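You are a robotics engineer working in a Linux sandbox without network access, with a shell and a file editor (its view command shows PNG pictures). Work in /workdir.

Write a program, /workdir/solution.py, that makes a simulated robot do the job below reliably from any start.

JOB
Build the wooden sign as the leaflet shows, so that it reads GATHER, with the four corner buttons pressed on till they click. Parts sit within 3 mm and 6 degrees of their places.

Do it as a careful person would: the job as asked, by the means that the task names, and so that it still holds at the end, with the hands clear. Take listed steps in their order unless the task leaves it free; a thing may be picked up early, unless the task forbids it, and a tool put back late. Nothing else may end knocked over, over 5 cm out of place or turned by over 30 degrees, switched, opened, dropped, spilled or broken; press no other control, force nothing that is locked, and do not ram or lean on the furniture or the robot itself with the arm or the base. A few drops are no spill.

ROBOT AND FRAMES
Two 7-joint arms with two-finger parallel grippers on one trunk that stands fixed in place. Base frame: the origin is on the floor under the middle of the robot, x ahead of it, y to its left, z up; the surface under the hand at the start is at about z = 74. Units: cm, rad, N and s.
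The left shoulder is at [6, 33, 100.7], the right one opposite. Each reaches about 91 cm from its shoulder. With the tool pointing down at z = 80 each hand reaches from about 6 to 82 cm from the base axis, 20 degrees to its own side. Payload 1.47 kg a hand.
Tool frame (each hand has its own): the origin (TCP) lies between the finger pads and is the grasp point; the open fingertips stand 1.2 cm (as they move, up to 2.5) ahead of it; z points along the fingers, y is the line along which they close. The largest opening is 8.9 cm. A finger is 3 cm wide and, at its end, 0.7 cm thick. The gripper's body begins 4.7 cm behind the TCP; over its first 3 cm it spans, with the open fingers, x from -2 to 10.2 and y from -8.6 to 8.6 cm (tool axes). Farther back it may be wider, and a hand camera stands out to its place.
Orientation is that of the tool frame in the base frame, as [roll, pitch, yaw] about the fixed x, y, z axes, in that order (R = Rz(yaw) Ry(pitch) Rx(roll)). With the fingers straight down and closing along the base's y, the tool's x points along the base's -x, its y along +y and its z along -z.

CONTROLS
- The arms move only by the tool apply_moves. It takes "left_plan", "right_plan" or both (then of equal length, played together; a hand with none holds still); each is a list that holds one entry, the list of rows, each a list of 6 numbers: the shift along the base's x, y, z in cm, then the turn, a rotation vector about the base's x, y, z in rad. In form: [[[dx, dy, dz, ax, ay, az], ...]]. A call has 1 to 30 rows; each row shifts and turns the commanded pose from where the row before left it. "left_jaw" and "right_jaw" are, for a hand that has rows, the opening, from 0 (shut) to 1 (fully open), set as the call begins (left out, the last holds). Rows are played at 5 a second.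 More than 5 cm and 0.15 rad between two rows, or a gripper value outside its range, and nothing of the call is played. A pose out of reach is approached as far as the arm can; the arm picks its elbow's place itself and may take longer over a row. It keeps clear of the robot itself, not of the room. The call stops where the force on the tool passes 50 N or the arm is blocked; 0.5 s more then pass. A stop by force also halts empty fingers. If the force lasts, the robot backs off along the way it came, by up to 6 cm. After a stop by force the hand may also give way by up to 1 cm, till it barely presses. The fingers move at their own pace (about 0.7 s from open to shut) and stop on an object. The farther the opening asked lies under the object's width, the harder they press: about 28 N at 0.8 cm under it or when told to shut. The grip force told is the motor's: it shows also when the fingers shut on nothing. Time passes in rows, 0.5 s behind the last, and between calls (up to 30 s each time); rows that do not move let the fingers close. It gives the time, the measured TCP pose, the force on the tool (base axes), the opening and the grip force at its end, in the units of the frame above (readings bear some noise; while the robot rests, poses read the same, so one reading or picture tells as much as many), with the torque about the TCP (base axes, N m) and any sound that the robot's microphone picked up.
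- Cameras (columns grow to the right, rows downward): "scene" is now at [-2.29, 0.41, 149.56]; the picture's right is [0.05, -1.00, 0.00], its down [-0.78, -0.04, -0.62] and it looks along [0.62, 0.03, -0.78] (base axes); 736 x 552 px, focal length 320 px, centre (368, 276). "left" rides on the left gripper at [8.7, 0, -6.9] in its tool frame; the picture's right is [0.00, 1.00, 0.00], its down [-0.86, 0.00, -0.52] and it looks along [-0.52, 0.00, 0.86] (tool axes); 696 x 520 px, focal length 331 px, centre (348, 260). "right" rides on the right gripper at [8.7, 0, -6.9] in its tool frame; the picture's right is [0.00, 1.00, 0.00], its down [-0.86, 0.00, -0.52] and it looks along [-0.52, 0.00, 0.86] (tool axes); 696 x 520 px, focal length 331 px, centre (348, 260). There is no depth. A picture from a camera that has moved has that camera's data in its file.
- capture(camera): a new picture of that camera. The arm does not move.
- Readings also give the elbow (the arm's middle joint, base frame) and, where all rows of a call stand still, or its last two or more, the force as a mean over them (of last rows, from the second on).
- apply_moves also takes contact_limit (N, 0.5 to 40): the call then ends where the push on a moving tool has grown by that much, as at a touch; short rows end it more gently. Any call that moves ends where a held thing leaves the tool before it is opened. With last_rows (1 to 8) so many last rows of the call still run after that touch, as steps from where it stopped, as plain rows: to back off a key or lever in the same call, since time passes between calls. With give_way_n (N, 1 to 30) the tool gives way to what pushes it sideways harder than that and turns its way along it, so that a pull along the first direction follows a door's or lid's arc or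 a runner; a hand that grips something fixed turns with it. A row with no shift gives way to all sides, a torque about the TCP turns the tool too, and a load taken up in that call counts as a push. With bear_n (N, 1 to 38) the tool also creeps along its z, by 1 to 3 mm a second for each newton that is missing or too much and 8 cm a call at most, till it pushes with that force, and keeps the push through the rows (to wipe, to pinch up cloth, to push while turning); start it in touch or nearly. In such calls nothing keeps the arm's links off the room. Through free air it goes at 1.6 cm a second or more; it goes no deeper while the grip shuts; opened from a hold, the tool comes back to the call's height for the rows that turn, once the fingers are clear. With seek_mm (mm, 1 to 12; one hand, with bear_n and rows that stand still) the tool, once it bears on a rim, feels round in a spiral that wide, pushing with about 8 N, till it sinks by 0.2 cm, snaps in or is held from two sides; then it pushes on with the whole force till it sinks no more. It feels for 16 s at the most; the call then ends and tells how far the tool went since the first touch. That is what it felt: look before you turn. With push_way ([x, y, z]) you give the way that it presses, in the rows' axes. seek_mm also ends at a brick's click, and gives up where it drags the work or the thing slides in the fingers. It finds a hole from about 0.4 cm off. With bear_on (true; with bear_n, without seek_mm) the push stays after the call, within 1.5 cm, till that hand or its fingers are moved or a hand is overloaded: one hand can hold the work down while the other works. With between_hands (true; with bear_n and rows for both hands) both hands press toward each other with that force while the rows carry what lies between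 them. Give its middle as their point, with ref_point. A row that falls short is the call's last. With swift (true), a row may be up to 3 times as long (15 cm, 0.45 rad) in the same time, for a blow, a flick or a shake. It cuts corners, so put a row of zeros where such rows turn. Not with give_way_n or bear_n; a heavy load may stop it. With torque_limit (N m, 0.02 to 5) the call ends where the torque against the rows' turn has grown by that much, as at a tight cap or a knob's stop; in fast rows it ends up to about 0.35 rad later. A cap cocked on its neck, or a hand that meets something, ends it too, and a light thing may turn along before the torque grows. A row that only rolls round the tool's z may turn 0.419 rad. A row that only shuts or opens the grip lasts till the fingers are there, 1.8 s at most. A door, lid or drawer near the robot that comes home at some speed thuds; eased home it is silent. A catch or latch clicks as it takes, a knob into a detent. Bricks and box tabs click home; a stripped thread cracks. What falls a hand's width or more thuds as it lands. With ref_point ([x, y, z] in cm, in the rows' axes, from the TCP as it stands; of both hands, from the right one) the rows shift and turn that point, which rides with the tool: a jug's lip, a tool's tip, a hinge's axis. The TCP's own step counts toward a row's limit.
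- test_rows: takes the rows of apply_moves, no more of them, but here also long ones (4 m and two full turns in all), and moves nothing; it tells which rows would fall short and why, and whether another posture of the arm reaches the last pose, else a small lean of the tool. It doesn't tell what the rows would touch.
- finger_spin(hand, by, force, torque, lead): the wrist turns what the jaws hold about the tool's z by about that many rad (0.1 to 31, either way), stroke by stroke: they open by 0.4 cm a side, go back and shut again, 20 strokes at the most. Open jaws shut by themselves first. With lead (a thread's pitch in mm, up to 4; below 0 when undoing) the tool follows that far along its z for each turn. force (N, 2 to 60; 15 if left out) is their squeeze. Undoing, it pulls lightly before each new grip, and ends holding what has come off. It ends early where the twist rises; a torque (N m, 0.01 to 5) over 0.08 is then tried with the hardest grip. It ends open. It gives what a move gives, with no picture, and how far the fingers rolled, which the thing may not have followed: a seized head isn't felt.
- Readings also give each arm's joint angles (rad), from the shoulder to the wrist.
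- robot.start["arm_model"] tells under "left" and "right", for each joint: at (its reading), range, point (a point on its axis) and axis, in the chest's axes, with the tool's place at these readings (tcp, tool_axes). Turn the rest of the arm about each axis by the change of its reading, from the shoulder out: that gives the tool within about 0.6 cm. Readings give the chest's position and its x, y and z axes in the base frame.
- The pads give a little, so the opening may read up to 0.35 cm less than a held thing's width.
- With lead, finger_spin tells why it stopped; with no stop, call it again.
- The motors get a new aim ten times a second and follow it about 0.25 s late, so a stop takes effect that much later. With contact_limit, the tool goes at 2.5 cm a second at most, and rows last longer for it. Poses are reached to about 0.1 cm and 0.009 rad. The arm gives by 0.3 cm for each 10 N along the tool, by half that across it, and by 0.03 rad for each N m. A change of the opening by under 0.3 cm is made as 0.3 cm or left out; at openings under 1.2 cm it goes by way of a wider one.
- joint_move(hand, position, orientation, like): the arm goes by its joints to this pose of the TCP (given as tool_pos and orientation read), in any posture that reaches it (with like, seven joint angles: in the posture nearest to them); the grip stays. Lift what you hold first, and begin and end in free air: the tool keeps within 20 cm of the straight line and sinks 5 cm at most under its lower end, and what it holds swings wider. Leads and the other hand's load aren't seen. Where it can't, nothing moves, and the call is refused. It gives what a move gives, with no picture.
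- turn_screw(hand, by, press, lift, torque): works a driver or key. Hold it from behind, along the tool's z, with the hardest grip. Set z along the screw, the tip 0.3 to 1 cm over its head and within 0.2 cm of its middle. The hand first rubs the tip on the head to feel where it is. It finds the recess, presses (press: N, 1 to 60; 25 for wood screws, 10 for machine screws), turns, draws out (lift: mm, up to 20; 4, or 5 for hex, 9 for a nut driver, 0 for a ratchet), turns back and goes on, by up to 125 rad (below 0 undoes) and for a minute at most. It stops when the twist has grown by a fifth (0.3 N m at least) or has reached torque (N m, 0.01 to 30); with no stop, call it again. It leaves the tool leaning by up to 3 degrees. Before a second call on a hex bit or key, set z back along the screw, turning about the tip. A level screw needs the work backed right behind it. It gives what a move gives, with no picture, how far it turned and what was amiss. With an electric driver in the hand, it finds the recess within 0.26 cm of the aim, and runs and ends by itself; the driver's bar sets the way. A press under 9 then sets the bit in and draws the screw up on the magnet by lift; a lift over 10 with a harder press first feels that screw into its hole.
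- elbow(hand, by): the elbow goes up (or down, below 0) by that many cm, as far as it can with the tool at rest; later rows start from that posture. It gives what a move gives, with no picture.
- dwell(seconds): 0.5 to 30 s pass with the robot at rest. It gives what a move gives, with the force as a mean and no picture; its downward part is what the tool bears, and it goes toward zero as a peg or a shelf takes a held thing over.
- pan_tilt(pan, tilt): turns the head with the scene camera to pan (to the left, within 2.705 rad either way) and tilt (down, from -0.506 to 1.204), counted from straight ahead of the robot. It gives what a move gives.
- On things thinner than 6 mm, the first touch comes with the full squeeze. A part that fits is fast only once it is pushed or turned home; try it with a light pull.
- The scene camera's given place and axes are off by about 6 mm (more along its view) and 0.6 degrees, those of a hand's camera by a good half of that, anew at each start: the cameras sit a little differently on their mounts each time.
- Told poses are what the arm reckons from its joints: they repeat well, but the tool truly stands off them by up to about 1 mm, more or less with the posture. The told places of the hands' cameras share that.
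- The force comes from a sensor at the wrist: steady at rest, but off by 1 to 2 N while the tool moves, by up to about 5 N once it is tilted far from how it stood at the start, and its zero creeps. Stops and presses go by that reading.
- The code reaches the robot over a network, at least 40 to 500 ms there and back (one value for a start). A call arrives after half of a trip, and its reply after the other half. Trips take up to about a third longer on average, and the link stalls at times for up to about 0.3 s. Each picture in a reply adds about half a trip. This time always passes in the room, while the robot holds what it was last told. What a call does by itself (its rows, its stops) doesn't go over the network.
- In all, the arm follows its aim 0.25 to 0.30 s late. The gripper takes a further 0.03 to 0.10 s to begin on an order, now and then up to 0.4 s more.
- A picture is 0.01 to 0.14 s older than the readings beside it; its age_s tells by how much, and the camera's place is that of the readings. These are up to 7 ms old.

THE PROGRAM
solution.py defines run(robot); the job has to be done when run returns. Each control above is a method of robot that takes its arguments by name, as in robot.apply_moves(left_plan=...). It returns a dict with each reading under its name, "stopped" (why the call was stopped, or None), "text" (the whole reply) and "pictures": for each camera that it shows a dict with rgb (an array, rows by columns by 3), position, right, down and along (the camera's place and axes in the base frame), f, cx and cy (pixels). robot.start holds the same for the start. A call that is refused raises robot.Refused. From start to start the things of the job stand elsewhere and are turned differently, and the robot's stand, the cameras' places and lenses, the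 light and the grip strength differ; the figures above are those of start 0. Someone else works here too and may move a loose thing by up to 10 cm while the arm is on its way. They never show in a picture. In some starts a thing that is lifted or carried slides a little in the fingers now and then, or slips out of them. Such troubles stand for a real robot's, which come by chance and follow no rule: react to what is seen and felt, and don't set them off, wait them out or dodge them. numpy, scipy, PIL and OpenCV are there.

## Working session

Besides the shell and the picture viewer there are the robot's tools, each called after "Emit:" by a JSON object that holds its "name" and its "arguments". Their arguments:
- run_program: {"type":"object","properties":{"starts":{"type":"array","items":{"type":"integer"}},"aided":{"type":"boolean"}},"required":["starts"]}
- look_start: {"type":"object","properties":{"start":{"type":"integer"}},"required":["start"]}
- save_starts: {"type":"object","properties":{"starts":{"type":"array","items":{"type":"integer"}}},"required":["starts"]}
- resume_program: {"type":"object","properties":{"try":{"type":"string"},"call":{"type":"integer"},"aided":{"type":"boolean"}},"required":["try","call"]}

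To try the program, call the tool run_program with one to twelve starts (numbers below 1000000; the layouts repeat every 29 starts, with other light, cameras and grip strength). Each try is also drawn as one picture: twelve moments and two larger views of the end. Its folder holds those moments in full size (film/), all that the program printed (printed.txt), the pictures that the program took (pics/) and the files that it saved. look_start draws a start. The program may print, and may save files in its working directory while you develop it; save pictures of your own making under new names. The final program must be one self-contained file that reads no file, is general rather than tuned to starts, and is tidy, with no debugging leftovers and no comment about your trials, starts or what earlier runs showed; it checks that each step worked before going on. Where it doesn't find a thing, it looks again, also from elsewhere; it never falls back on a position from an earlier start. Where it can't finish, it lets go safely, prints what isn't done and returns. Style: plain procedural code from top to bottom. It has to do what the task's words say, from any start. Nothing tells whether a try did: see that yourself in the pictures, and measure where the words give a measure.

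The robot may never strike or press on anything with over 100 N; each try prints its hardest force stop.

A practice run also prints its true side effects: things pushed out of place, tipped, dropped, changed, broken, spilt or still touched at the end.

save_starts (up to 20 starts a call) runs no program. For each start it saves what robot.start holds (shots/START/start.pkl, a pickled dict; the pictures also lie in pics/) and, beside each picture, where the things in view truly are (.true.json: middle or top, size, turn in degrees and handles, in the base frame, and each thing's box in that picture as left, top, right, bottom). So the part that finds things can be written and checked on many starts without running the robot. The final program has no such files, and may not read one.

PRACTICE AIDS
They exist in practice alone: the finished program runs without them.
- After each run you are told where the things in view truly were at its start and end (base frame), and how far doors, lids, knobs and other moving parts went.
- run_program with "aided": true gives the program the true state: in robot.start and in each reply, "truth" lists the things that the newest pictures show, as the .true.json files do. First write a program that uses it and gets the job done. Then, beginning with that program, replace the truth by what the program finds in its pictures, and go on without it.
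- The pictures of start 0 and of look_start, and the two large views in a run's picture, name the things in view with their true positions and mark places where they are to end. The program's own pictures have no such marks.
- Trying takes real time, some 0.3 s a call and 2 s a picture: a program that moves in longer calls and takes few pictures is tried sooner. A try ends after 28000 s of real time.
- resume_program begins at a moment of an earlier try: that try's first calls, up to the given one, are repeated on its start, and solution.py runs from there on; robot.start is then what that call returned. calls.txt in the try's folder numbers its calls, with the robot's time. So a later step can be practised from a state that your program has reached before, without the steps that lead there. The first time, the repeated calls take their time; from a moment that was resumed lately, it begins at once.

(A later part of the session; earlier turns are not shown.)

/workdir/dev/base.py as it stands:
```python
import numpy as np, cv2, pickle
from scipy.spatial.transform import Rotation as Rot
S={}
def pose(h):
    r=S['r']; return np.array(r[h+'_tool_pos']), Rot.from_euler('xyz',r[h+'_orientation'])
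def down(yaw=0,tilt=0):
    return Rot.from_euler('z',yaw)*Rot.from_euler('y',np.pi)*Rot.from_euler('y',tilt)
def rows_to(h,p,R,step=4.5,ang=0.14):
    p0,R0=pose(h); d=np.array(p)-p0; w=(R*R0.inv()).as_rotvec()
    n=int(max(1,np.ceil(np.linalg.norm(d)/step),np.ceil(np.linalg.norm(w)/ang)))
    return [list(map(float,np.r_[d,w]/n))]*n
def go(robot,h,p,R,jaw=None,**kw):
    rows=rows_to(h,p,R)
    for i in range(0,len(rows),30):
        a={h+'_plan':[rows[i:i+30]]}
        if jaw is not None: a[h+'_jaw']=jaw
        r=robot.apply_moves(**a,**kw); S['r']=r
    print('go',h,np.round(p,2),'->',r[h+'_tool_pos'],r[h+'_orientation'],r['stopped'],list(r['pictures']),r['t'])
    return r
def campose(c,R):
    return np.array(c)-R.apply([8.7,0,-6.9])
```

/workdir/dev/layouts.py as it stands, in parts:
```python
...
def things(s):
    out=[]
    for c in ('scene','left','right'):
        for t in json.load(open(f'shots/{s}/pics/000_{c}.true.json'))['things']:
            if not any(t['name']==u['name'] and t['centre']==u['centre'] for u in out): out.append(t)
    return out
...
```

View /workdir/runs/004_start0/film.png

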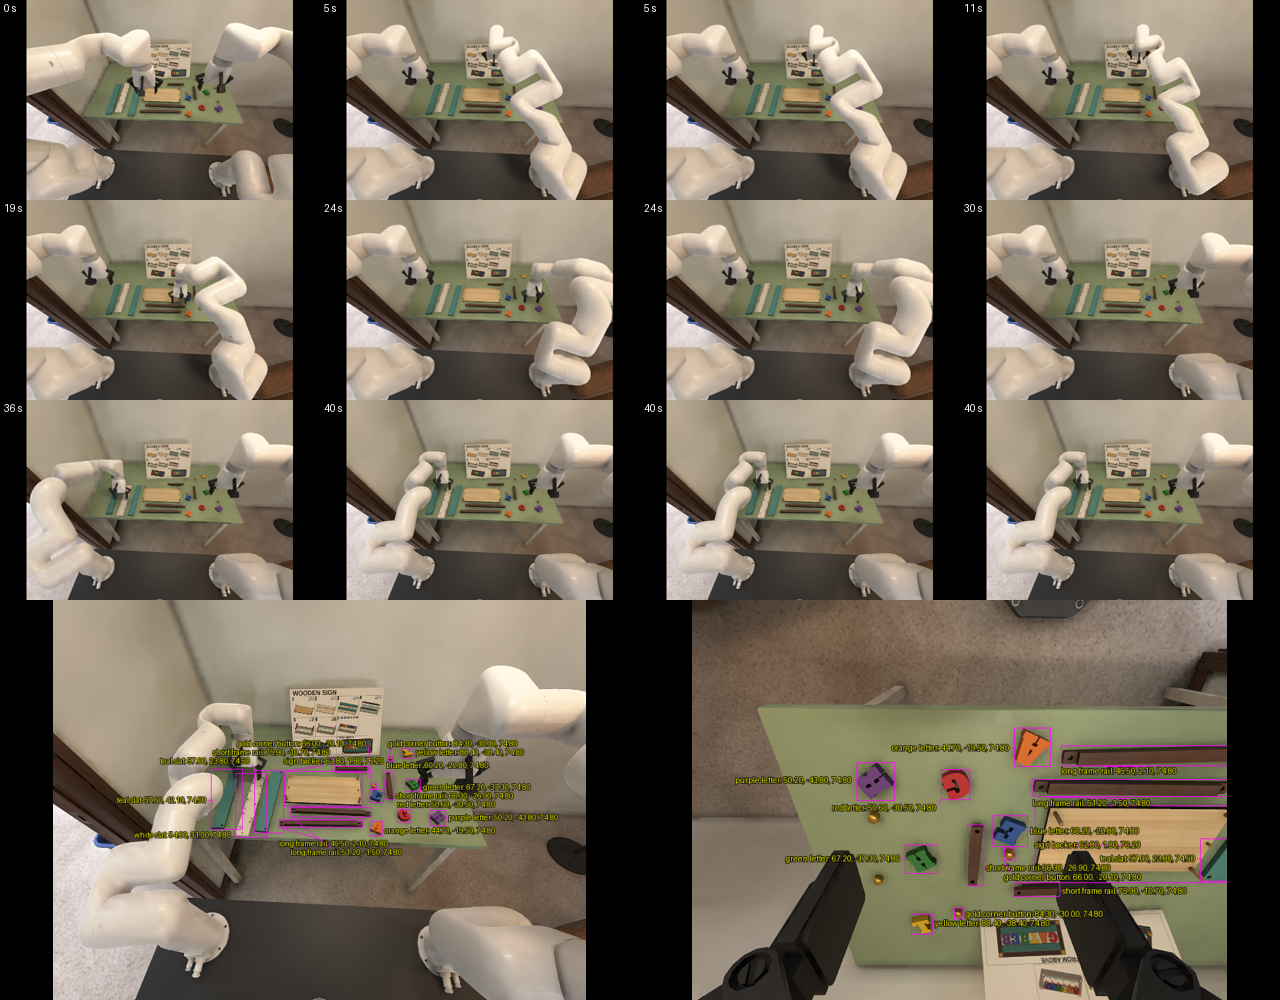

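```bash
cd /workdir; python3 -c "
import cv2
im=cv2.imread('runs/004_start0/pics/006_right.png')[::-1,::-1]
cv2.imwrite('dev/a.png',cv2.resize(im,None,fx=2.2,fy=2.2,interpolation=cv2.INTER_CUBIC))
im=cv2.imread('runs/004_start0/pics/004_right.png')[::-1,::-1]
cv2.imwrite('dev/b.png',cv2.resize(im,None,fx=2.2,fy=2.2,interpolation=cv2.INTER_CUBIC))
"
```

```text
(no output)
```

View /workdir/dev/a.png

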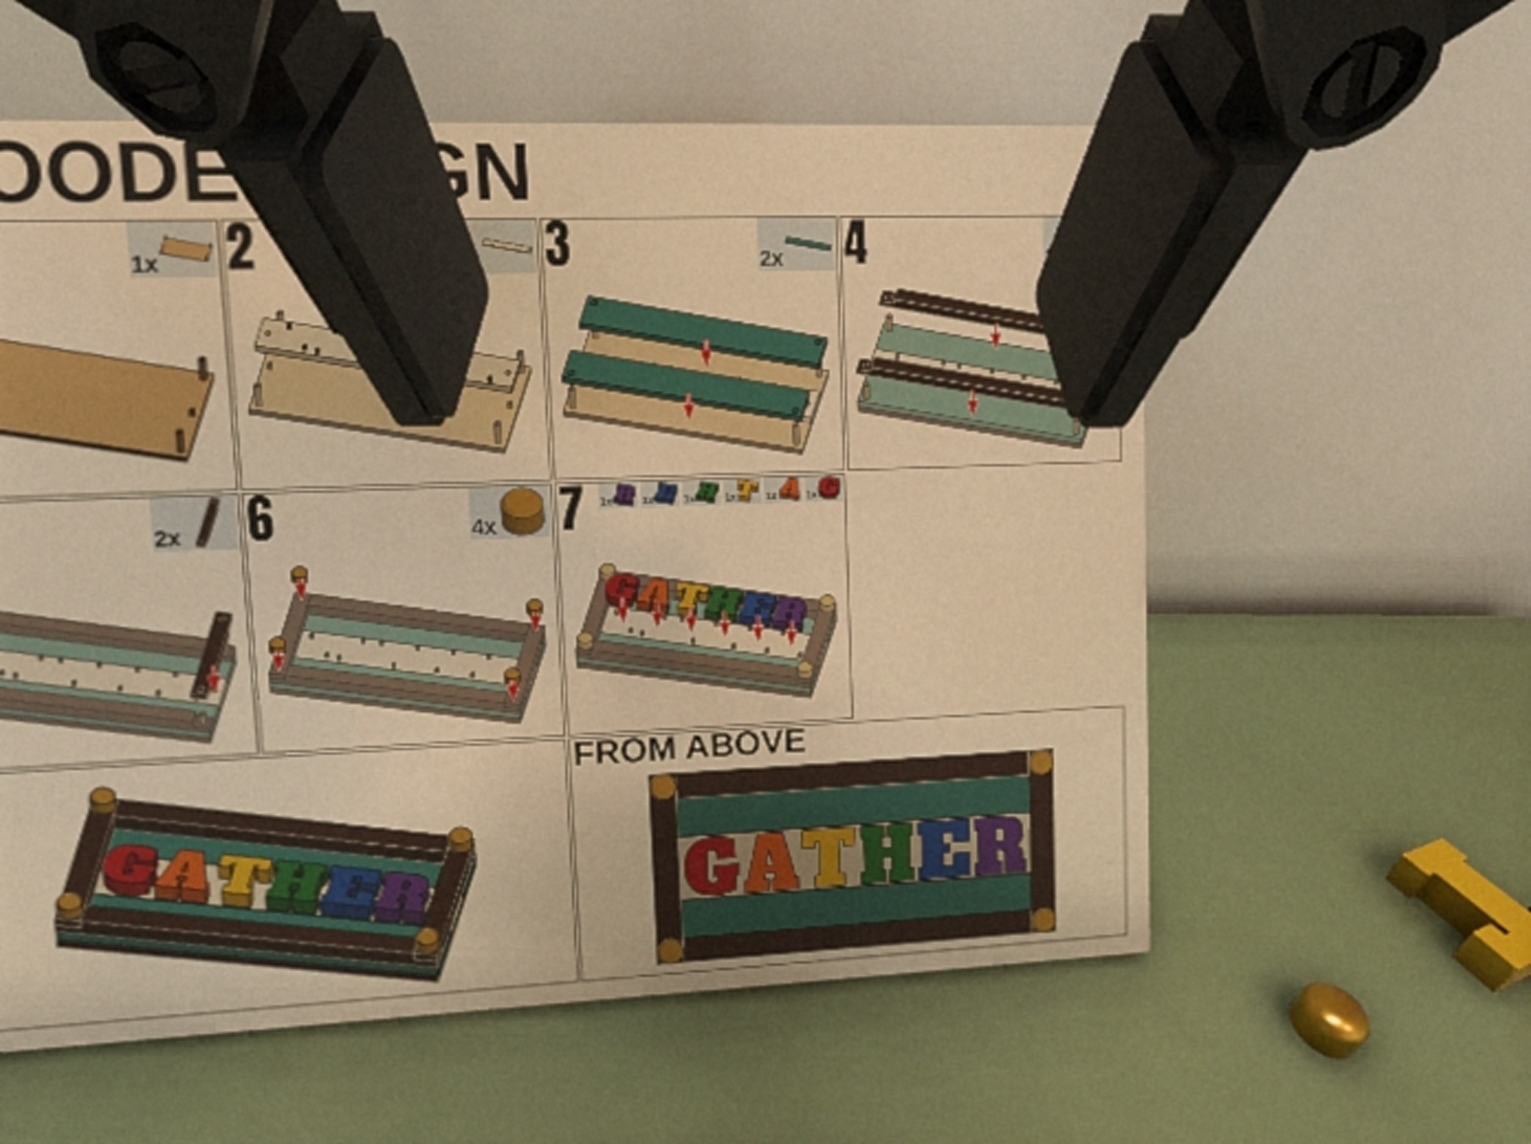

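```bash
cd /workdir; cat > dev/mont.py <<'E'
import sys,cv2,numpy as np
def mont(files,out,cols=2,scale=1.0,flip=True):
    ims=[]
    for f in files:
        im=cv2.imread(f)
        if flip and 'scene' not in f: im=np.ascontiguousarray(im[::-1,::-1])
        im=cv2.resize(im,(int(696*scale),int(520*scale)),interpolation=cv2.INTER_CUBIC)
        cv2.putText(im,f.split('/')[-1],(5,18),0,.6,(0,255,255),2)
        ims.append(im)
    while len(ims)%cols: ims.append(ims[0]*0)
    cv2.imwrite(out,np.vstack([np.hstack(ims[i:i+cols]) for i in range(0,len(ims),cols)]))
if __name__=='__main__':
    mont(sys.argv[4:],sys.argv[1],int(sys.argv[2]),float(sys.argv[3]))
E
P=runs/004_start0/pics; python3 dev/mont.py dev/a.png 2 1.2 $P/018_right.png $P/020_right.png $P/023_right.png $P/025_right.png;  python3 dev/mont.py dev/b.png 2 1.2 $P/029_left.png $P/032_left.png $P/034_left.png $P/004_right.png
```

```text
(no output)
```

View /workdir/dev/a.png

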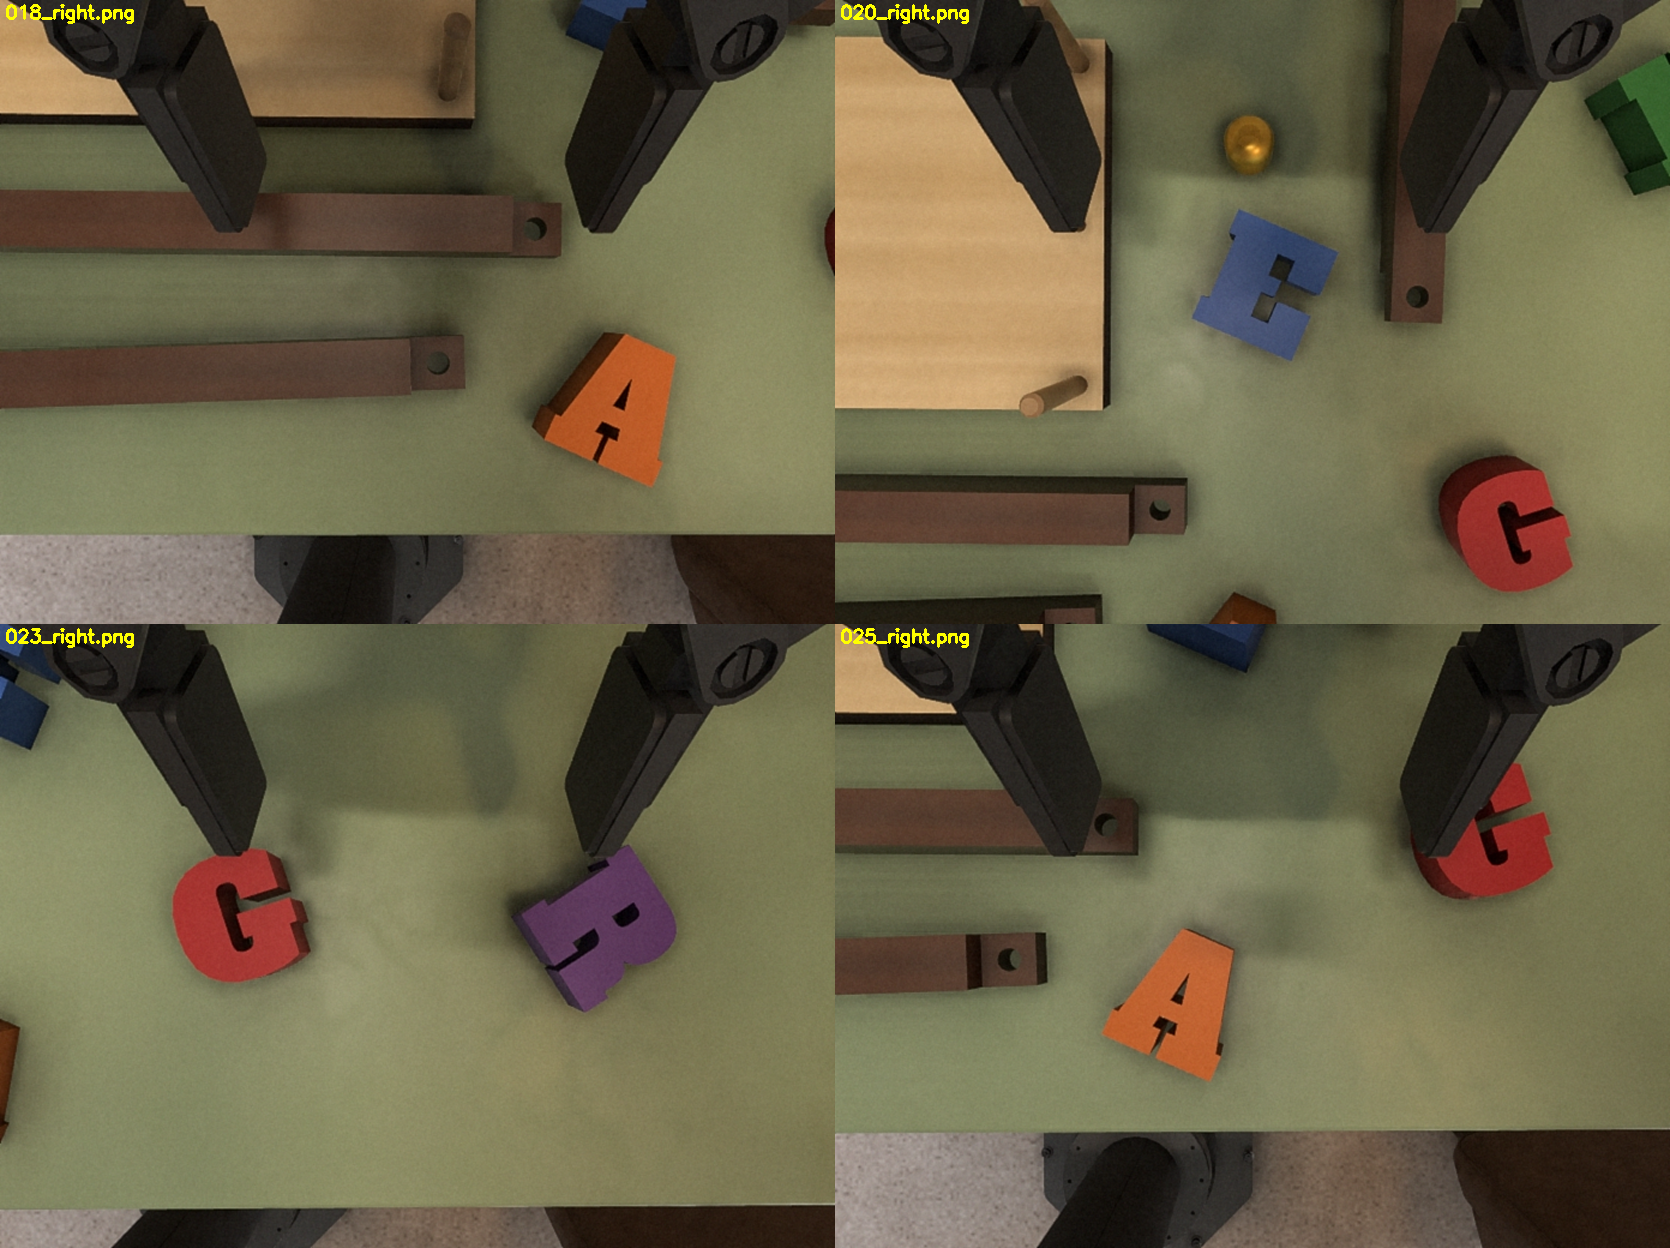

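View /workdir/dev/b.png

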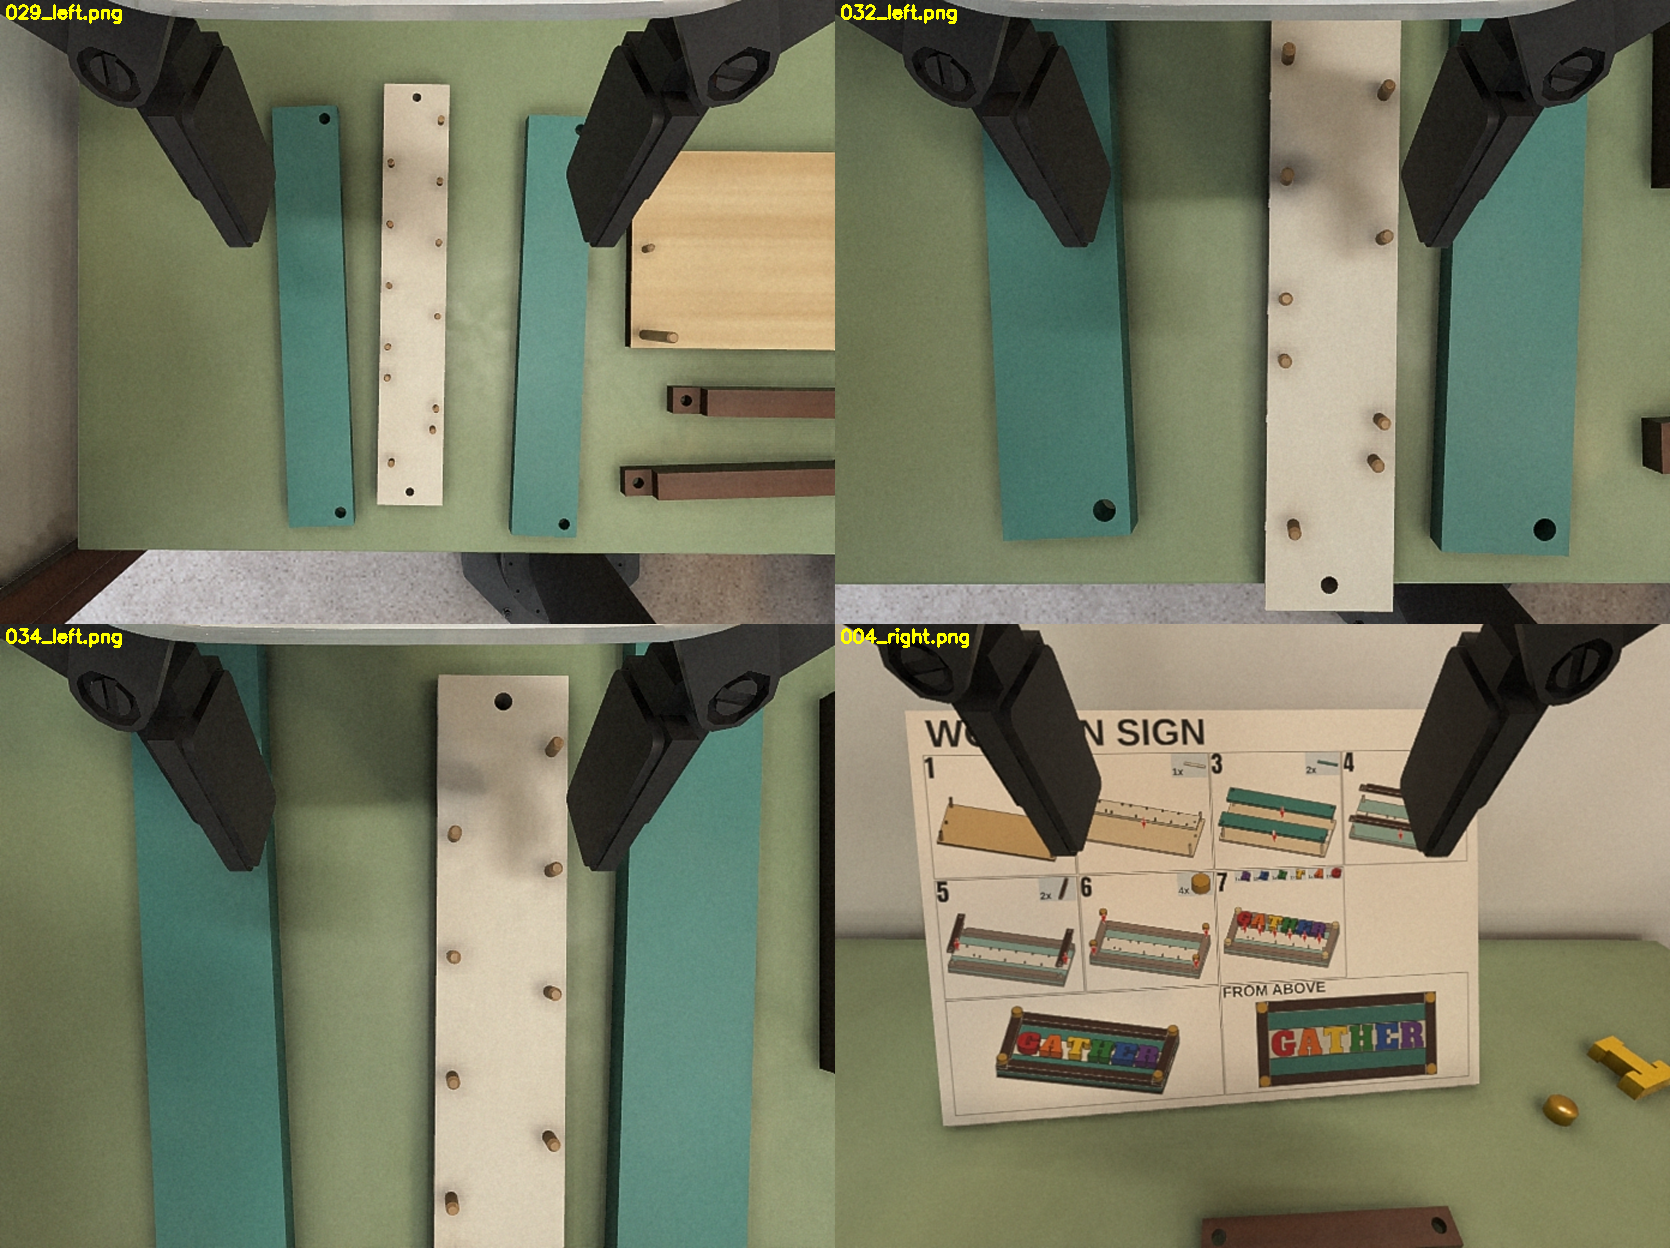

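```bash
cd /workdir; python3 - <<'E'
import cv2,numpy as np,pickle,sys
sys.path.insert(0,'dev')
from layouts import things
ims=[]
for s in range(29):
    d=pickle.load(open(f'shots/{s}/start.pkl','rb'))
    im=d['pictures']['scene']['rgb'][100:380,130:650,::-1].copy()
    im=cv2.resize(im,None,fx=.72,fy=.72,interpolation=cv2.INTER_AREA)
    cv2.putText(im,str(s),(5,18),0,.6,(0,0,255),2); ims.append(im)
    b=[t for t in things(s) if t['name']=='sign backer'][0]
    print(s,b['centre'],b['yaw'],[ (c,p['f'],p['cx'],p['cy']) for c,p in d['pictures'].items()],d['chest position'],d['left_tool_pos'],d['right_tool_pos'])
ims.append(ims[0]*0)
cv2.imwrite('dev/a.png',np.vstack([np.hstack(ims[i:i+5]) for i in range(0,30,5)]))
E
```

```text
0 [62.8, 1.8, 76.2] -90.0 [('scene', 319.9, 368.0, 276.0), ('right', 331.3, 348.0, 260.0), ('left', 331.3, 348.0, 260.0)] [-0.01, 0.0, 100.7] [38.1, 9.09, 106.35] [40.0, -23.22, 108.06]
1 [68.5, 1.2, 76.2] 115.0 [('scene', 320.2, 368.0, 276.0), ('right', 331.3, 348.0, 260.0), ('left', 331.3, 348.0, 260.0)] [-0.01, -0.01, 100.7] [38.43, 7.55, 107.22] [41.26, -20.98, 107.72]
2 [67.6, -4.2, 76.2] -91.0 [('scene', 322.6, 368.0, 276.0), ('right', 331.3, 348.0, 260.0), ('left', 331.3, 348.0, 260.0)] [-0.0, 0.01, 100.69] [37.68, 10.68, 106.62] [40.75, -21.82, 105.74]
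3 [67.2, 10.5, 76.2] 70.0 [('scene', 311.1, 368.0, 276.0), ('right', 331.3, 348.0, 260.0), ('left', 331.3, 348.0, 260.0)] [0.02, 0.01, 100.71] [43.16, 16.78, 99.36] [42.15, -19.16, 104.12]
4 [65.0, 17.4, 76.2] -100.0 [('scene', 288.9, 368.0, 276.0), ('right', 331.3, 348.0, 260.0), ('left', 331.3, 348.0, 260.0)] [0.01, 0.0, 100.68] [41.25, 21.03, 104.84] [52.12, -9.19, 102.83]
5 [66.2, -1.4, 76.2] -92.0 [('scene', 348.0, 368.0, 276.0), ('right', 331.3, 348.0, 260.0), ('left', 331.3, 348.0, 260.0)] [-0.01, -0.0, 100.72] [43.99, 14.36, 100.39] [32.17, -63.29, 104.06]
6 [66.3, 7.3, 76.2] -80.0 [('scene', 286.2, 368.0, 276.0), ('right', 331.3, 348.0, 260.0), ('left', 331.3, 348.0, 260.0)] [0.01, -0.0, 100.7] [37.8, 10.3, 106.61] [41.26, -20.83, 101.94]
7 [68.7, 7.6, 76.2] -101.0 [('scene', 323.6, 368.0, 276.0), ('right', 331.3, 348.0, 260.0), ('left', 331.3, 348.0, 260.0)] [-0.01, -0.01, 100.7] [48.01, 23.35, 97.74] [43.5, -15.79, 106.81]
8 [66.9, 2.1, 76.2] -89.0 [('scene', 376.3, 368.0, 276.0), ('right', 331.3, 348.0, 260.0), ('left', 331.3, 348.0, 260.0)] [0.03, -0.0, 100.7] [43.56, 15.68, 102.86] [42.62, -18.1, 107.19]
9 [76.8, 11.3, 76.2] -91.0 [('scene', 366.8, 368.0, 276.0), ('right', 331.3, 348.0, 260.0), ('left', 331.3, 348.0, 260.0)] [-0.01, 0.01, 100.69] [45.3, 24.68, 104.51] [42.79, -17.5, 102.18]
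10 [69.0, -5.4, 76.2] -87.0 [('scene', 301.1, 368.0, 276.0), ('right', 331.3, 348.0, 260.0), ('left', 331.3, 348.0, 260.0)] [0.0, 0.01, 100.69] [43.64, 15.36, 104.19] [39.37, -24.29, 107.32]
11 [70.4, 4.2, 76.2] -85.0 [('scene', 289.1, 368.0, 276.0), ('right', 331.3, 348.0, 260.0), ('left', 331.3, 348.0, 260.0)] [-0.0, 0.01, 100.71] [37.48, 11.45, 108.34] [39.82, -23.6, 108.51]
12 [64.3, 10.5, 76.2] -93.0 [('scene', 332.0, 368.0, 276.0), ('right', 331.3, 348.0, 260.0), ('left', 331.3, 348.0, 260.0)] [0.03, 0.01, 100.7] [37.86, 10.08, 107.73] [54.68, -30.77, 99.79]
13 [67.8, 9.2, 76.2] -92.0 [('scene', 283.9, 368.0, 276.0), ('right', 331.3, 348.0, 260.0), ('left', 331.3, 348.0, 260.0)] [-0.01, -0.0, 100.71] [49.02, 21.26, 99.95] [45.64, -22.64, 100.87]
14 [74.1, 11.5, 76.2] -90.0 [('scene', 290.8, 368.0, 276.0), ('right', 331.3, 348.0, 260.0), ('left', 331.3, 348.0, 260.0)] [-0.0, 0.02, 100.69] [49.21, 20.48, 98.27] [41.2, -21.14, 106.26]
15 [67.3, -0.2, 76.2] -92.0 [('scene', 380.3, 368.0, 276.0), ('right', 331.3, 348.0, 260.0), ('left', 331.3, 348.0, 260.0)] [0.01, -0.02, 100.67] [43.64, 15.54, 100.72] [44.08, -26.66, 101.47]
16 [65.7, 3.3, 76.2] -91.0 [('scene', 362.6, 368.0, 276.0), ('right', 331.3, 348.0, 260.0), ('left', 331.3, 348.0, 260.0)] [0.0, -0.01, 100.7] [44.44, 12.87, 102.93] [46.11, -26.38, 97.53]
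17 [63.3, 17.2, 76.2] -84.0 [('scene', 317.6, 368.0, 276.0), ('right', 331.3, 348.0, 260.0), ('left', 331.3, 348.0, 260.0)] [-0.01, -0.0, 100.7] [39.68, 23.91, 104.71] [38.03, -9.4, 106.16]
18 [66.2, -4.0, 76.2] -90.0 [('scene', 300.5, 368.0, 276.0), ('right', 331.3, 348.0, 260.0), ('left', 331.3, 348.0, 260.0)] [0.0, -0.0, 100.7] [45.85, 6.21, 102.35] [39.52, -24.1, 103.96]
19 [66.2, 6.0, 76.2] -90.0 [('scene', 284.7, 368.0, 276.0), ('right', 331.3, 348.0, 260.0), ('left', 331.3, 348.0, 260.0)] [-0.01, -0.0, 100.71] [38.23, 8.38, 108.39] [41.57, -20.38, 101.55]
20 [68.4, 1.5, 76.2] -86.0 [('scene', 321.2, 368.0, 276.0), ('right', 331.3, 348.0, 260.0), ('left', 331.3, 348.0, 260.0)] [0.02, -0.0, 100.71] [43.47, 15.89, 104.91] [40.83, -21.78, 108.51]
21 [67.9, 1.7, 76.2] -91.0 [('scene', 318.7, 368.0, 276.0), ('right', 331.3, 348.0, 260.0), ('left', 331.3, 348.0, 260.0)] [0.01, 0.01, 100.7] [44.49, 12.61, 104.07] [42.5, -18.37, 101.71]
22 [64.8, 11.5, 76.2] -93.0 [('scene', 350.0, 368.0, 276.0), ('right', 331.3, 348.0, 260.0), ('left', 331.3, 348.0, 260.0)] [0.0, 0.0, 100.71] [41.76, 19.98, 106.01] [44.66, -12.09, 101.58]
23 [65.1, -1.4, 76.2] -90.0 [('scene', 332.4, 368.0, 276.0), ('right', 331.3, 348.0, 260.0), ('left', 331.3, 348.0, 260.0)] [0.01, -0.01, 100.68] [38.74, 5.87, 105.92] [38.12, -26.25, 108.49]
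24 [64.2, 8.5, 76.2] -96.0 [('scene', 378.5, 368.0, 276.0), ('right', 331.3, 348.0, 260.0), ('left', 331.3, 348.0, 260.0)] [-0.01, -0.01, 100.7] [43.48, 15.78, 105.44] [53.03, -23.13, 99.76]
25 [64.0, 5.0, 76.2] -93.0 [('scene', 354.1, 368.0, 276.0), ('right', 331.3, 348.0, 260.0), ('left', 331.3, 348.0, 260.0)] [-0.0, 0.01, 100.7] [47.42, 13.91, 98.12] [41.17, -21.28, 104.67]
26 [69.8, -3.3, 76.2] -94.0 [('scene', 280.9, 368.0, 276.0), ('right', 331.3, 348.0, 260.0), ('left', 331.3, 348.0, 260.0)] [-0.01, 0.01, 100.71] [42.71, 17.82, 100.23] [39.87, -23.46, 108.22]
27 [71.0, 6.6, 76.2] -93.0 [('scene', 280.7, 368.0, 276.0), ('right', 331.3, 348.0, 260.0), ('left', 331.3, 348.0, 260.0)] [-0.01, -0.01, 100.69] [40.83, 21.68, 102.32] [42.91, -17.33, 106.76]
28 [68.8, 1.1, 76.2] -87.0 [('scene', 331.6, 368.0, 276.0), ('right', 331.3, 348.0, 260.0), ('left', 331.3, 348.0, 260.0)] [-0.0, -0.01, 100.69] [38.33, 8.07, 108.09] [40.03, -23.26, 108.52]
```

View /workdir/dev/a.png

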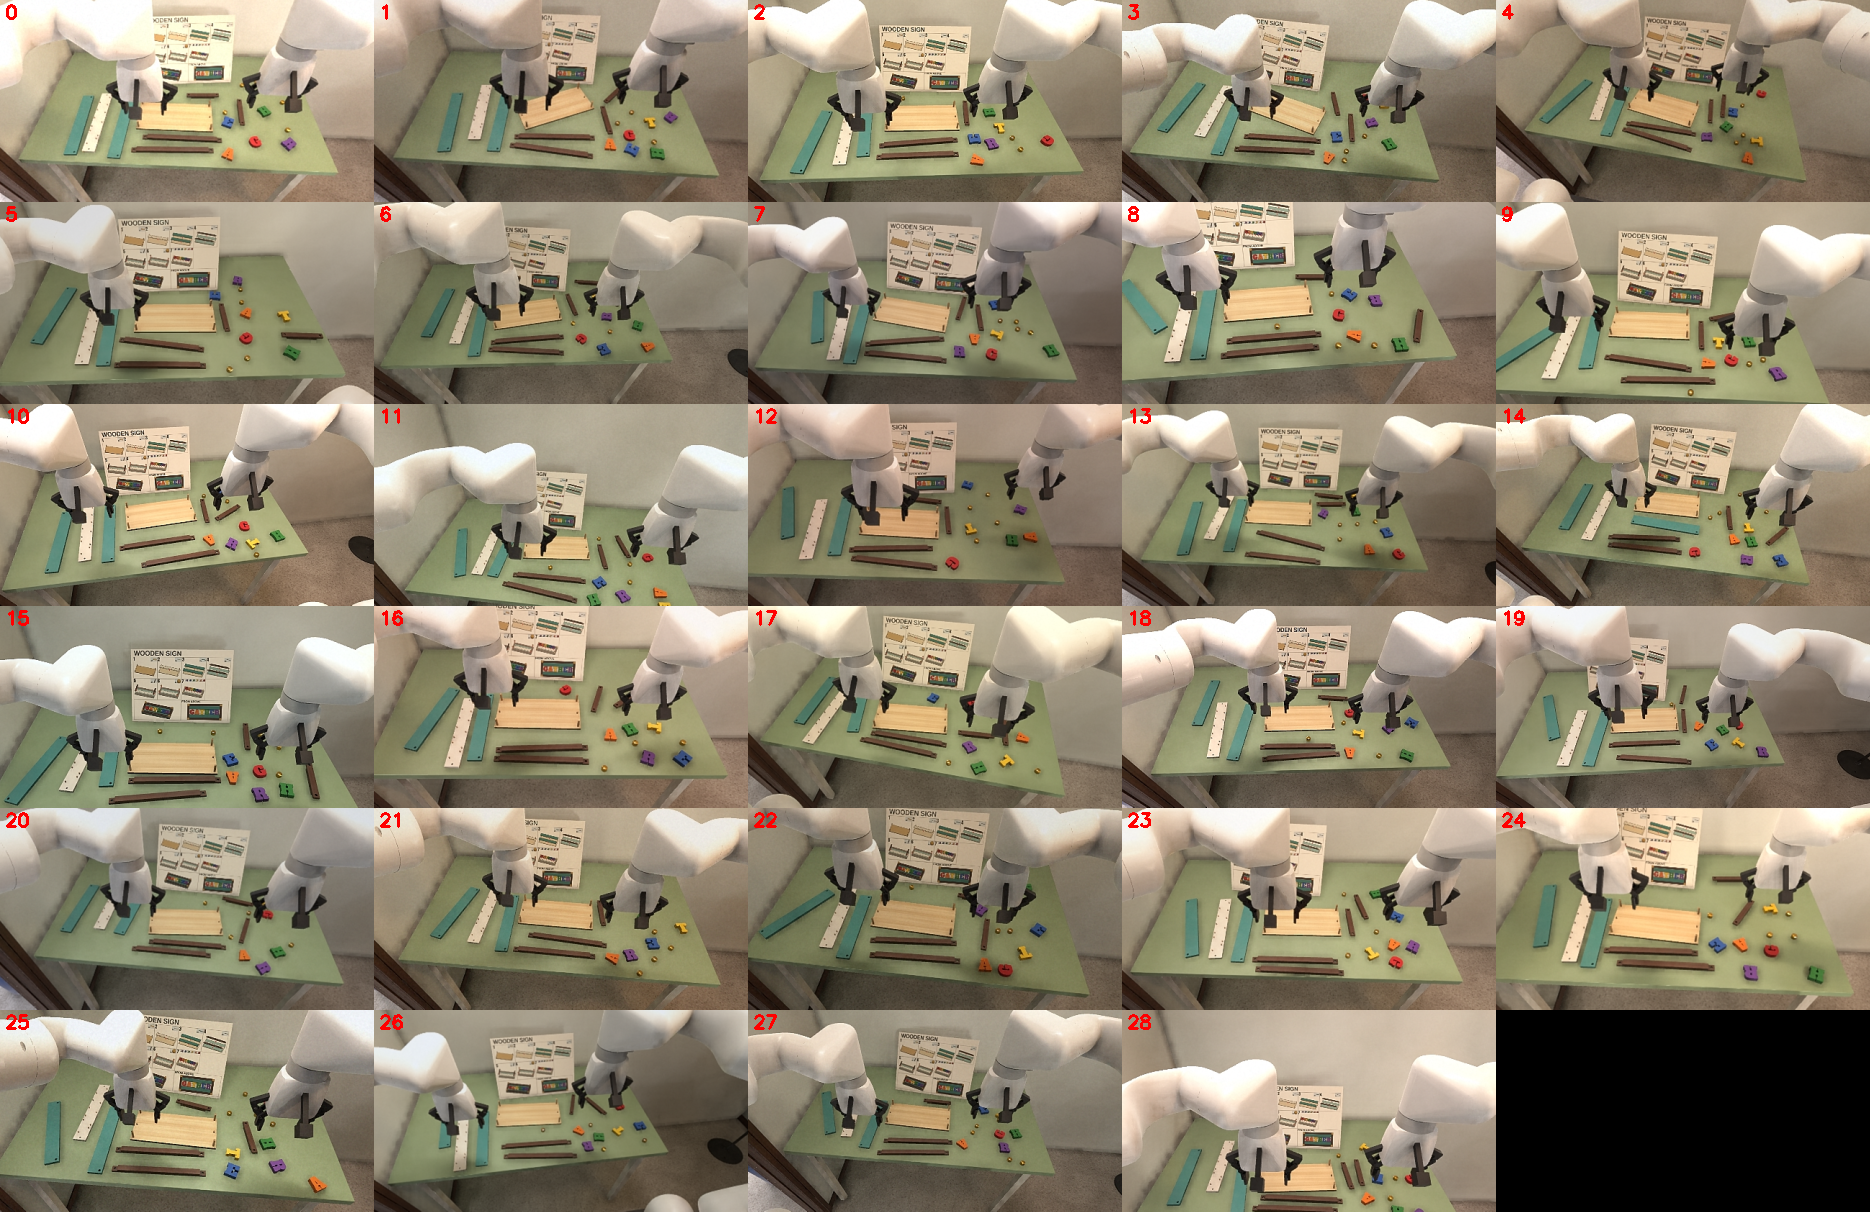

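```bash
cd /workdir; cat > dev/kin.py <<'E'
import numpy as np
from scipy.spatial.transform import Rotation as Rot
def rot(axis,a):
    K=np.array([[0,-axis[2],axis[1]],[axis[2],0,-axis[0]],[-axis[1],axis[0],0]])
    return np.eye(3)+np.sin(a)*K+(1-np.cos(a))*K@K
def model(start,h):
    m=start['arm_model'][h]; c=np.array(start['chest position']); A=np.array(start['chest axes']).T
    ax=np.array(m['axis'])@A.T; ax/=np.linalg.norm(ax,axis=1)[:,None]
    return dict(at=np.array(m['at']),rng=np.array(m['range']),pt=np.array(m['point'])@A.T+c,ax=ax,tcp=A@m['tcp']+c,R=A@np.array(m['tool_axes']).T)
def fk(m,q):
    R=np.eye(3);t=np.zeros(3);P=[];W=[]
    for i in range(7):
        P.append(R@m['pt'][i]+t);W.append(R@m['ax'][i])
        r=rot(m['ax'][i],q[i]-m['at'][i]); t=t+R@(m['pt'][i]-r@m['pt'][i]); R=R@r
    return R@m['tcp']+t,R@m['R'],np.array(P),np.array(W)
def ik(m,p,R,q0,it=80):
    q=np.array(q0,float)
    for _ in range(it):
        x,Q,P,W=fk(m,q)
        e=np.r_[p-x,20*Rot.from_matrix(R@Q.T).as_rotvec()]
        if np.linalg.norm(e)<.01: break
        J=np.r_[np.cross(W,x-P).T,20*W.T]
        dq=J.T@np.linalg.solve(J@J.T+1.0*np.eye(6),e)
        dq*=min(1,.3/np.abs(dq).max())
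        q=np.clip(q+dq,m['rng'][:,0],m['rng'][:,1])
    return q,np.linalg.norm(e)
if __name__=='__main__':
    import pickle
    st=pickle.load(open('shots/0/start.pkl','rb'))
    np.set_printoptions(precision=2,suppress=True)
    for h in('left','right'):
        m=model(st,h)
        x,R,P,W=fk(m,np.zeros(7)); print(h,x,R,P,W,sep='\n')
    m=model(st,'left');print(fk(m,[0.648, -0.374, -0.59, 2.105, -0.206, 1.356, -3.009])[:2])
    m=model(st,'right')
    D=np.diag([-1,1,-1.])
    for p in([50,0,76],[55,15,76],[70,-5,76],[75,-33,75],[78,-33,75],[45,-20,76],[45,-55,75],[42,-33,75]):
        q,e=ik(m,np.array(p,float),D,m['at']);print(p,q,round(e,2),fk(m,q)[2][3])
E
python3 dev/kin.py
```

```text
left
[ -4.11  33.01 188.93]
[[-1. -0.  0.]
 [ 0. -1.  0.]
 [ 0.  0.  1.]]
[[  6.    33.   100.7 ]
 [  6.    33.   100.7 ]
 [  6.    33.   130.  ]
 [ 11.25  33.   130.  ]
 [  3.5   33.   164.25]
 [  3.5   33.   164.25]
 [ -4.1   33.01 173.95]]
[[ 0.  0. -1.]
 [ 0.  1.  0.]
 [ 0. -0. -1.]
 [ 0.  1. -0.]
 [-0. -0. -1.]
 [ 0.  1. -0.]
 [-0. -0. -1.]]
right
[ -4.12 -32.98 188.93]
[[-1. -0. -0.]
 [ 0. -1.  0.]
 [-0.  0.  1.]]
[[  5.98 -33.   100.7 ]
 [  5.98 -33.   100.7 ]
 [  5.97 -33.01 130.  ]
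 [ 11.23 -33.   130.  ]
 [  3.48 -33.   164.25]
 [  3.48 -33.   164.25]
 [ -4.12 -32.99 173.95]]
[[ 0.  0.  1.]
 [ 0.  1.  0.]
 [ 0. -0.  1.]
 [ 0.  1. -0.]
 [ 0.  0.  1.]
 [ 0.  1. -0.]
 [-0.  0.  1.]]
(array([ 44.97,  35.06, 105.02]), array([[-1.,  0., -0.],
       [ 0.,  1., -0.],
       [ 0., -0., -1.]]))
[50, 0, 76] [ 1.29  0.72 -0.72  1.87  0.65  0.8  -2.92] 0.0 [ 15.42 -12.5  120.11]
[55, 15, 76] [ 1.13  1.13 -0.66  1.07  0.66  1.14 -2.65] 0.0 [ 20.96  -8.82 109.46]
[70, -5, 76] [ 0.72  1.18 -0.64  0.94  0.64  1.18 -2.98] 0.0 [ 29.68 -16.48 107.85]
[75, -33, 75] [ 2.76 -1.2  -2.38  1.02 -0.77  1.18 -2.83] 0.0 [ 33.95 -40.37 107.72]
[78, -33, 75] [ 2.93 -1.38 -2.4   0.59 -0.75  1.32 -2.95] 0.0 [ 35.56 -35.74 102.58]
[45, -20, 76] [ 2.45 -0.41 -2.19  2.43 -0.65  0.56 -2.35] 0.0 [ 19.87 -38.89 126.36]
[45, -55, 75] [ 1.42 -0.92 -1.91  2.23 -1.17  0.95 -2.88] 0.01 [  7.16 -57.84 117.07]
[42, -33, 75] [ 1.82 -0.46 -1.95  2.58 -0.89  0.56 -2.5 ] 0.01 [ 14.39 -46.04 126.1 ]
```

```bash
cd /workdir; cat dev/kin.py | sed '/^if __name__/,$d' > dev/base.py; cat >> dev/base.py <<'E'
import cv2, pickle
S={}; LOG=[]
def pose(h):
    r=S['r']; return np.array(r[h+'_tool_pos']), Rot.from_euler('xyz',r[h+'_orientation'])
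def down(yaw=0,tilt=0):
    return Rot.from_euler('z',yaw)*Rot.from_euler('y',np.pi)*Rot.from_euler('y',tilt)
def yaw_of(R):
    y=R.as_matrix()[:,1]; return np.arctan2(-y[0],y[1])
def tilt_of(R):
    return (down(yaw_of(R)).inv()*R).as_rotvec()[1]
def path(h,p,yaw,tilt):
    p0,R0=pose(h); y0=yaw_of(R0); t0=tilt_of(R0); p=np.array(p,float)
    d=(yaw-y0+np.pi)%(2*np.pi)-np.pi; best=None
    for dy in (d,d-np.sign(d)*2*np.pi):
        n=int(max(1,np.ceil(np.linalg.norm(p-p0)/4.5),np.ceil(np.hypot(dy,tilt-t0)/.14)))
        q=np.array(S['r'][h+'_joint angles']); m=dict(S['m'][h]); m['rng']=m['rng'].copy(); m['rng'][6]=[-9,9]; worst=0; rows=[]; Rp=R0
        for i in range(1,n+1):
            R=down(y0+dy*i/n,t0+(tilt-t0)*i/n); q,e=ik(m,p0+(p-p0)*i/n,R.as_matrix(),q)
            rows.append([float(v) for v in np.r_[(p-p0)/n,(R*Rp.inv()).as_rotvec()]]); Rp=R
        c=abs(q[6])+(0 if dy==d else .3)
        if best is None or c<best[0]: best=(c,rows,q,e)
    return best[1:]
def go(robot,h,p,yaw=0,tilt=0,jaw=None,**kw):
    rows,q,e=path(h,p,yaw,tilt)
    if e>.1: print('unreachable',p,yaw,tilt,e); return None
    for i in range(0,len(rows),30):
        a={h+'_plan':[rows[i:i+30]]}
        if jaw is not None: a[h+'_jaw']=jaw
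        r=robot.apply_moves(**a,**kw); S['r']=r
    x,R=pose(h)
    print('go',h,np.round(p,2),round(yaw,2),round(tilt,2),'err',np.round(x-p,2),np.round((R*down(yaw,tilt).inv()).as_rotvec(),3),r['stopped'],r['t'],'q',r[h+'_joint angles'],'pred',np.round(q,2))
    if np.linalg.norm(x-p)>.5: print(r['text'])
    return r
def campose(c,yaw,tilt):
    return np.array(c)-down(yaw,tilt).apply([8.7,0,-6.9])
def snap(robot,h,tag=''):
    r=robot.capture(camera=h)
    LOG.append(dict(h=h,tag=tag,pic=r['pictures'][h],r={k:v for k,v in S['r'].items() if k not in('pictures','text')},truth=r.get('truth')))
    return r
def init(robot):
    S['r']=robot.start; S['m']={h:model(robot.start,h) for h in('left','right')}
def save(): pickle.dump(LOG,open('log.pkl','wb'))
E
cat dev/base.py > solution.py; cat >> solution.py <<'E'
def run(robot):
    init(robot)
    print(robot.start['truth'])
    r=snap(robot,'right'); print({k:v for k,v in r.items() if k!='pictures'})
    def look(h,c,yaw,tilt,tag=''):
        if go(robot,h,campose(c,yaw,tilt),yaw,tilt): snap(robot,h,tag)
    go(robot,'left',[40,35,105])
    T={t['name']:t for t in robot.start['truth']} if isinstance(robot.start['truth'],list) else {t['name']:t for t in robot.start['truth']['things']}
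    for c,yaw,tilt in (([45,-25,105],0,0),([55,-25,105],0,.5),([55,-10,103],-1.57,0),([55,-40,103],1.57,0),([70,-25,103],3.14,0),([60,-25,103],3.14,.4),([55,-20,100],-1.57,.5),([55,-20,100],1.57,.5)):
        look('right',c,yaw,tilt,'cal')
    for n in('red','orange','yellow','green','blue','purple'):
        c=np.array(T[n+' letter']['centre'])
        look('right',[c[0]+.5,c[1],89.5],3.14,.5,n)
        look('right',[c[0],c[1]-.5,89.5],1.57,.5,n)
    for c in([61,-18,93],[67,-18,93],[52,-15,90],[68,-24,90]):
        look('right',c,3.14,.4,'part')
    look('right',[61,-30,88],1.57,-.2,'post')
    look('right',[70,-30,88],1.57,-.2,'post')
    go(robot,'right',[40,-35,105])
    for c,yaw,tilt in (([45,25,105],0,0),([55,25,105],0,.5),([55,10,103],1.57,0),([55,40,103],-1.57,0),([70,25,103],3.14,0),([60,25,103],3.14,.4),([55,20,100],-1.57,.5),([55,20,100],1.57,.5)):
        look('left',c,yaw,tilt,'cal')
    for c in([48,28,90],[58,28,90],[68,28,90],[76,24,90],[62,12,93],[68,12,93],[52,12,90]):
        look('left',c,3.14,.4,'part')
    look('left',[55,40,86],-1.57,-.2,'peg')
    look('left',[64,22,88],-1.57,-.2,'post')
    save()
E
```

```text
(no output)
```

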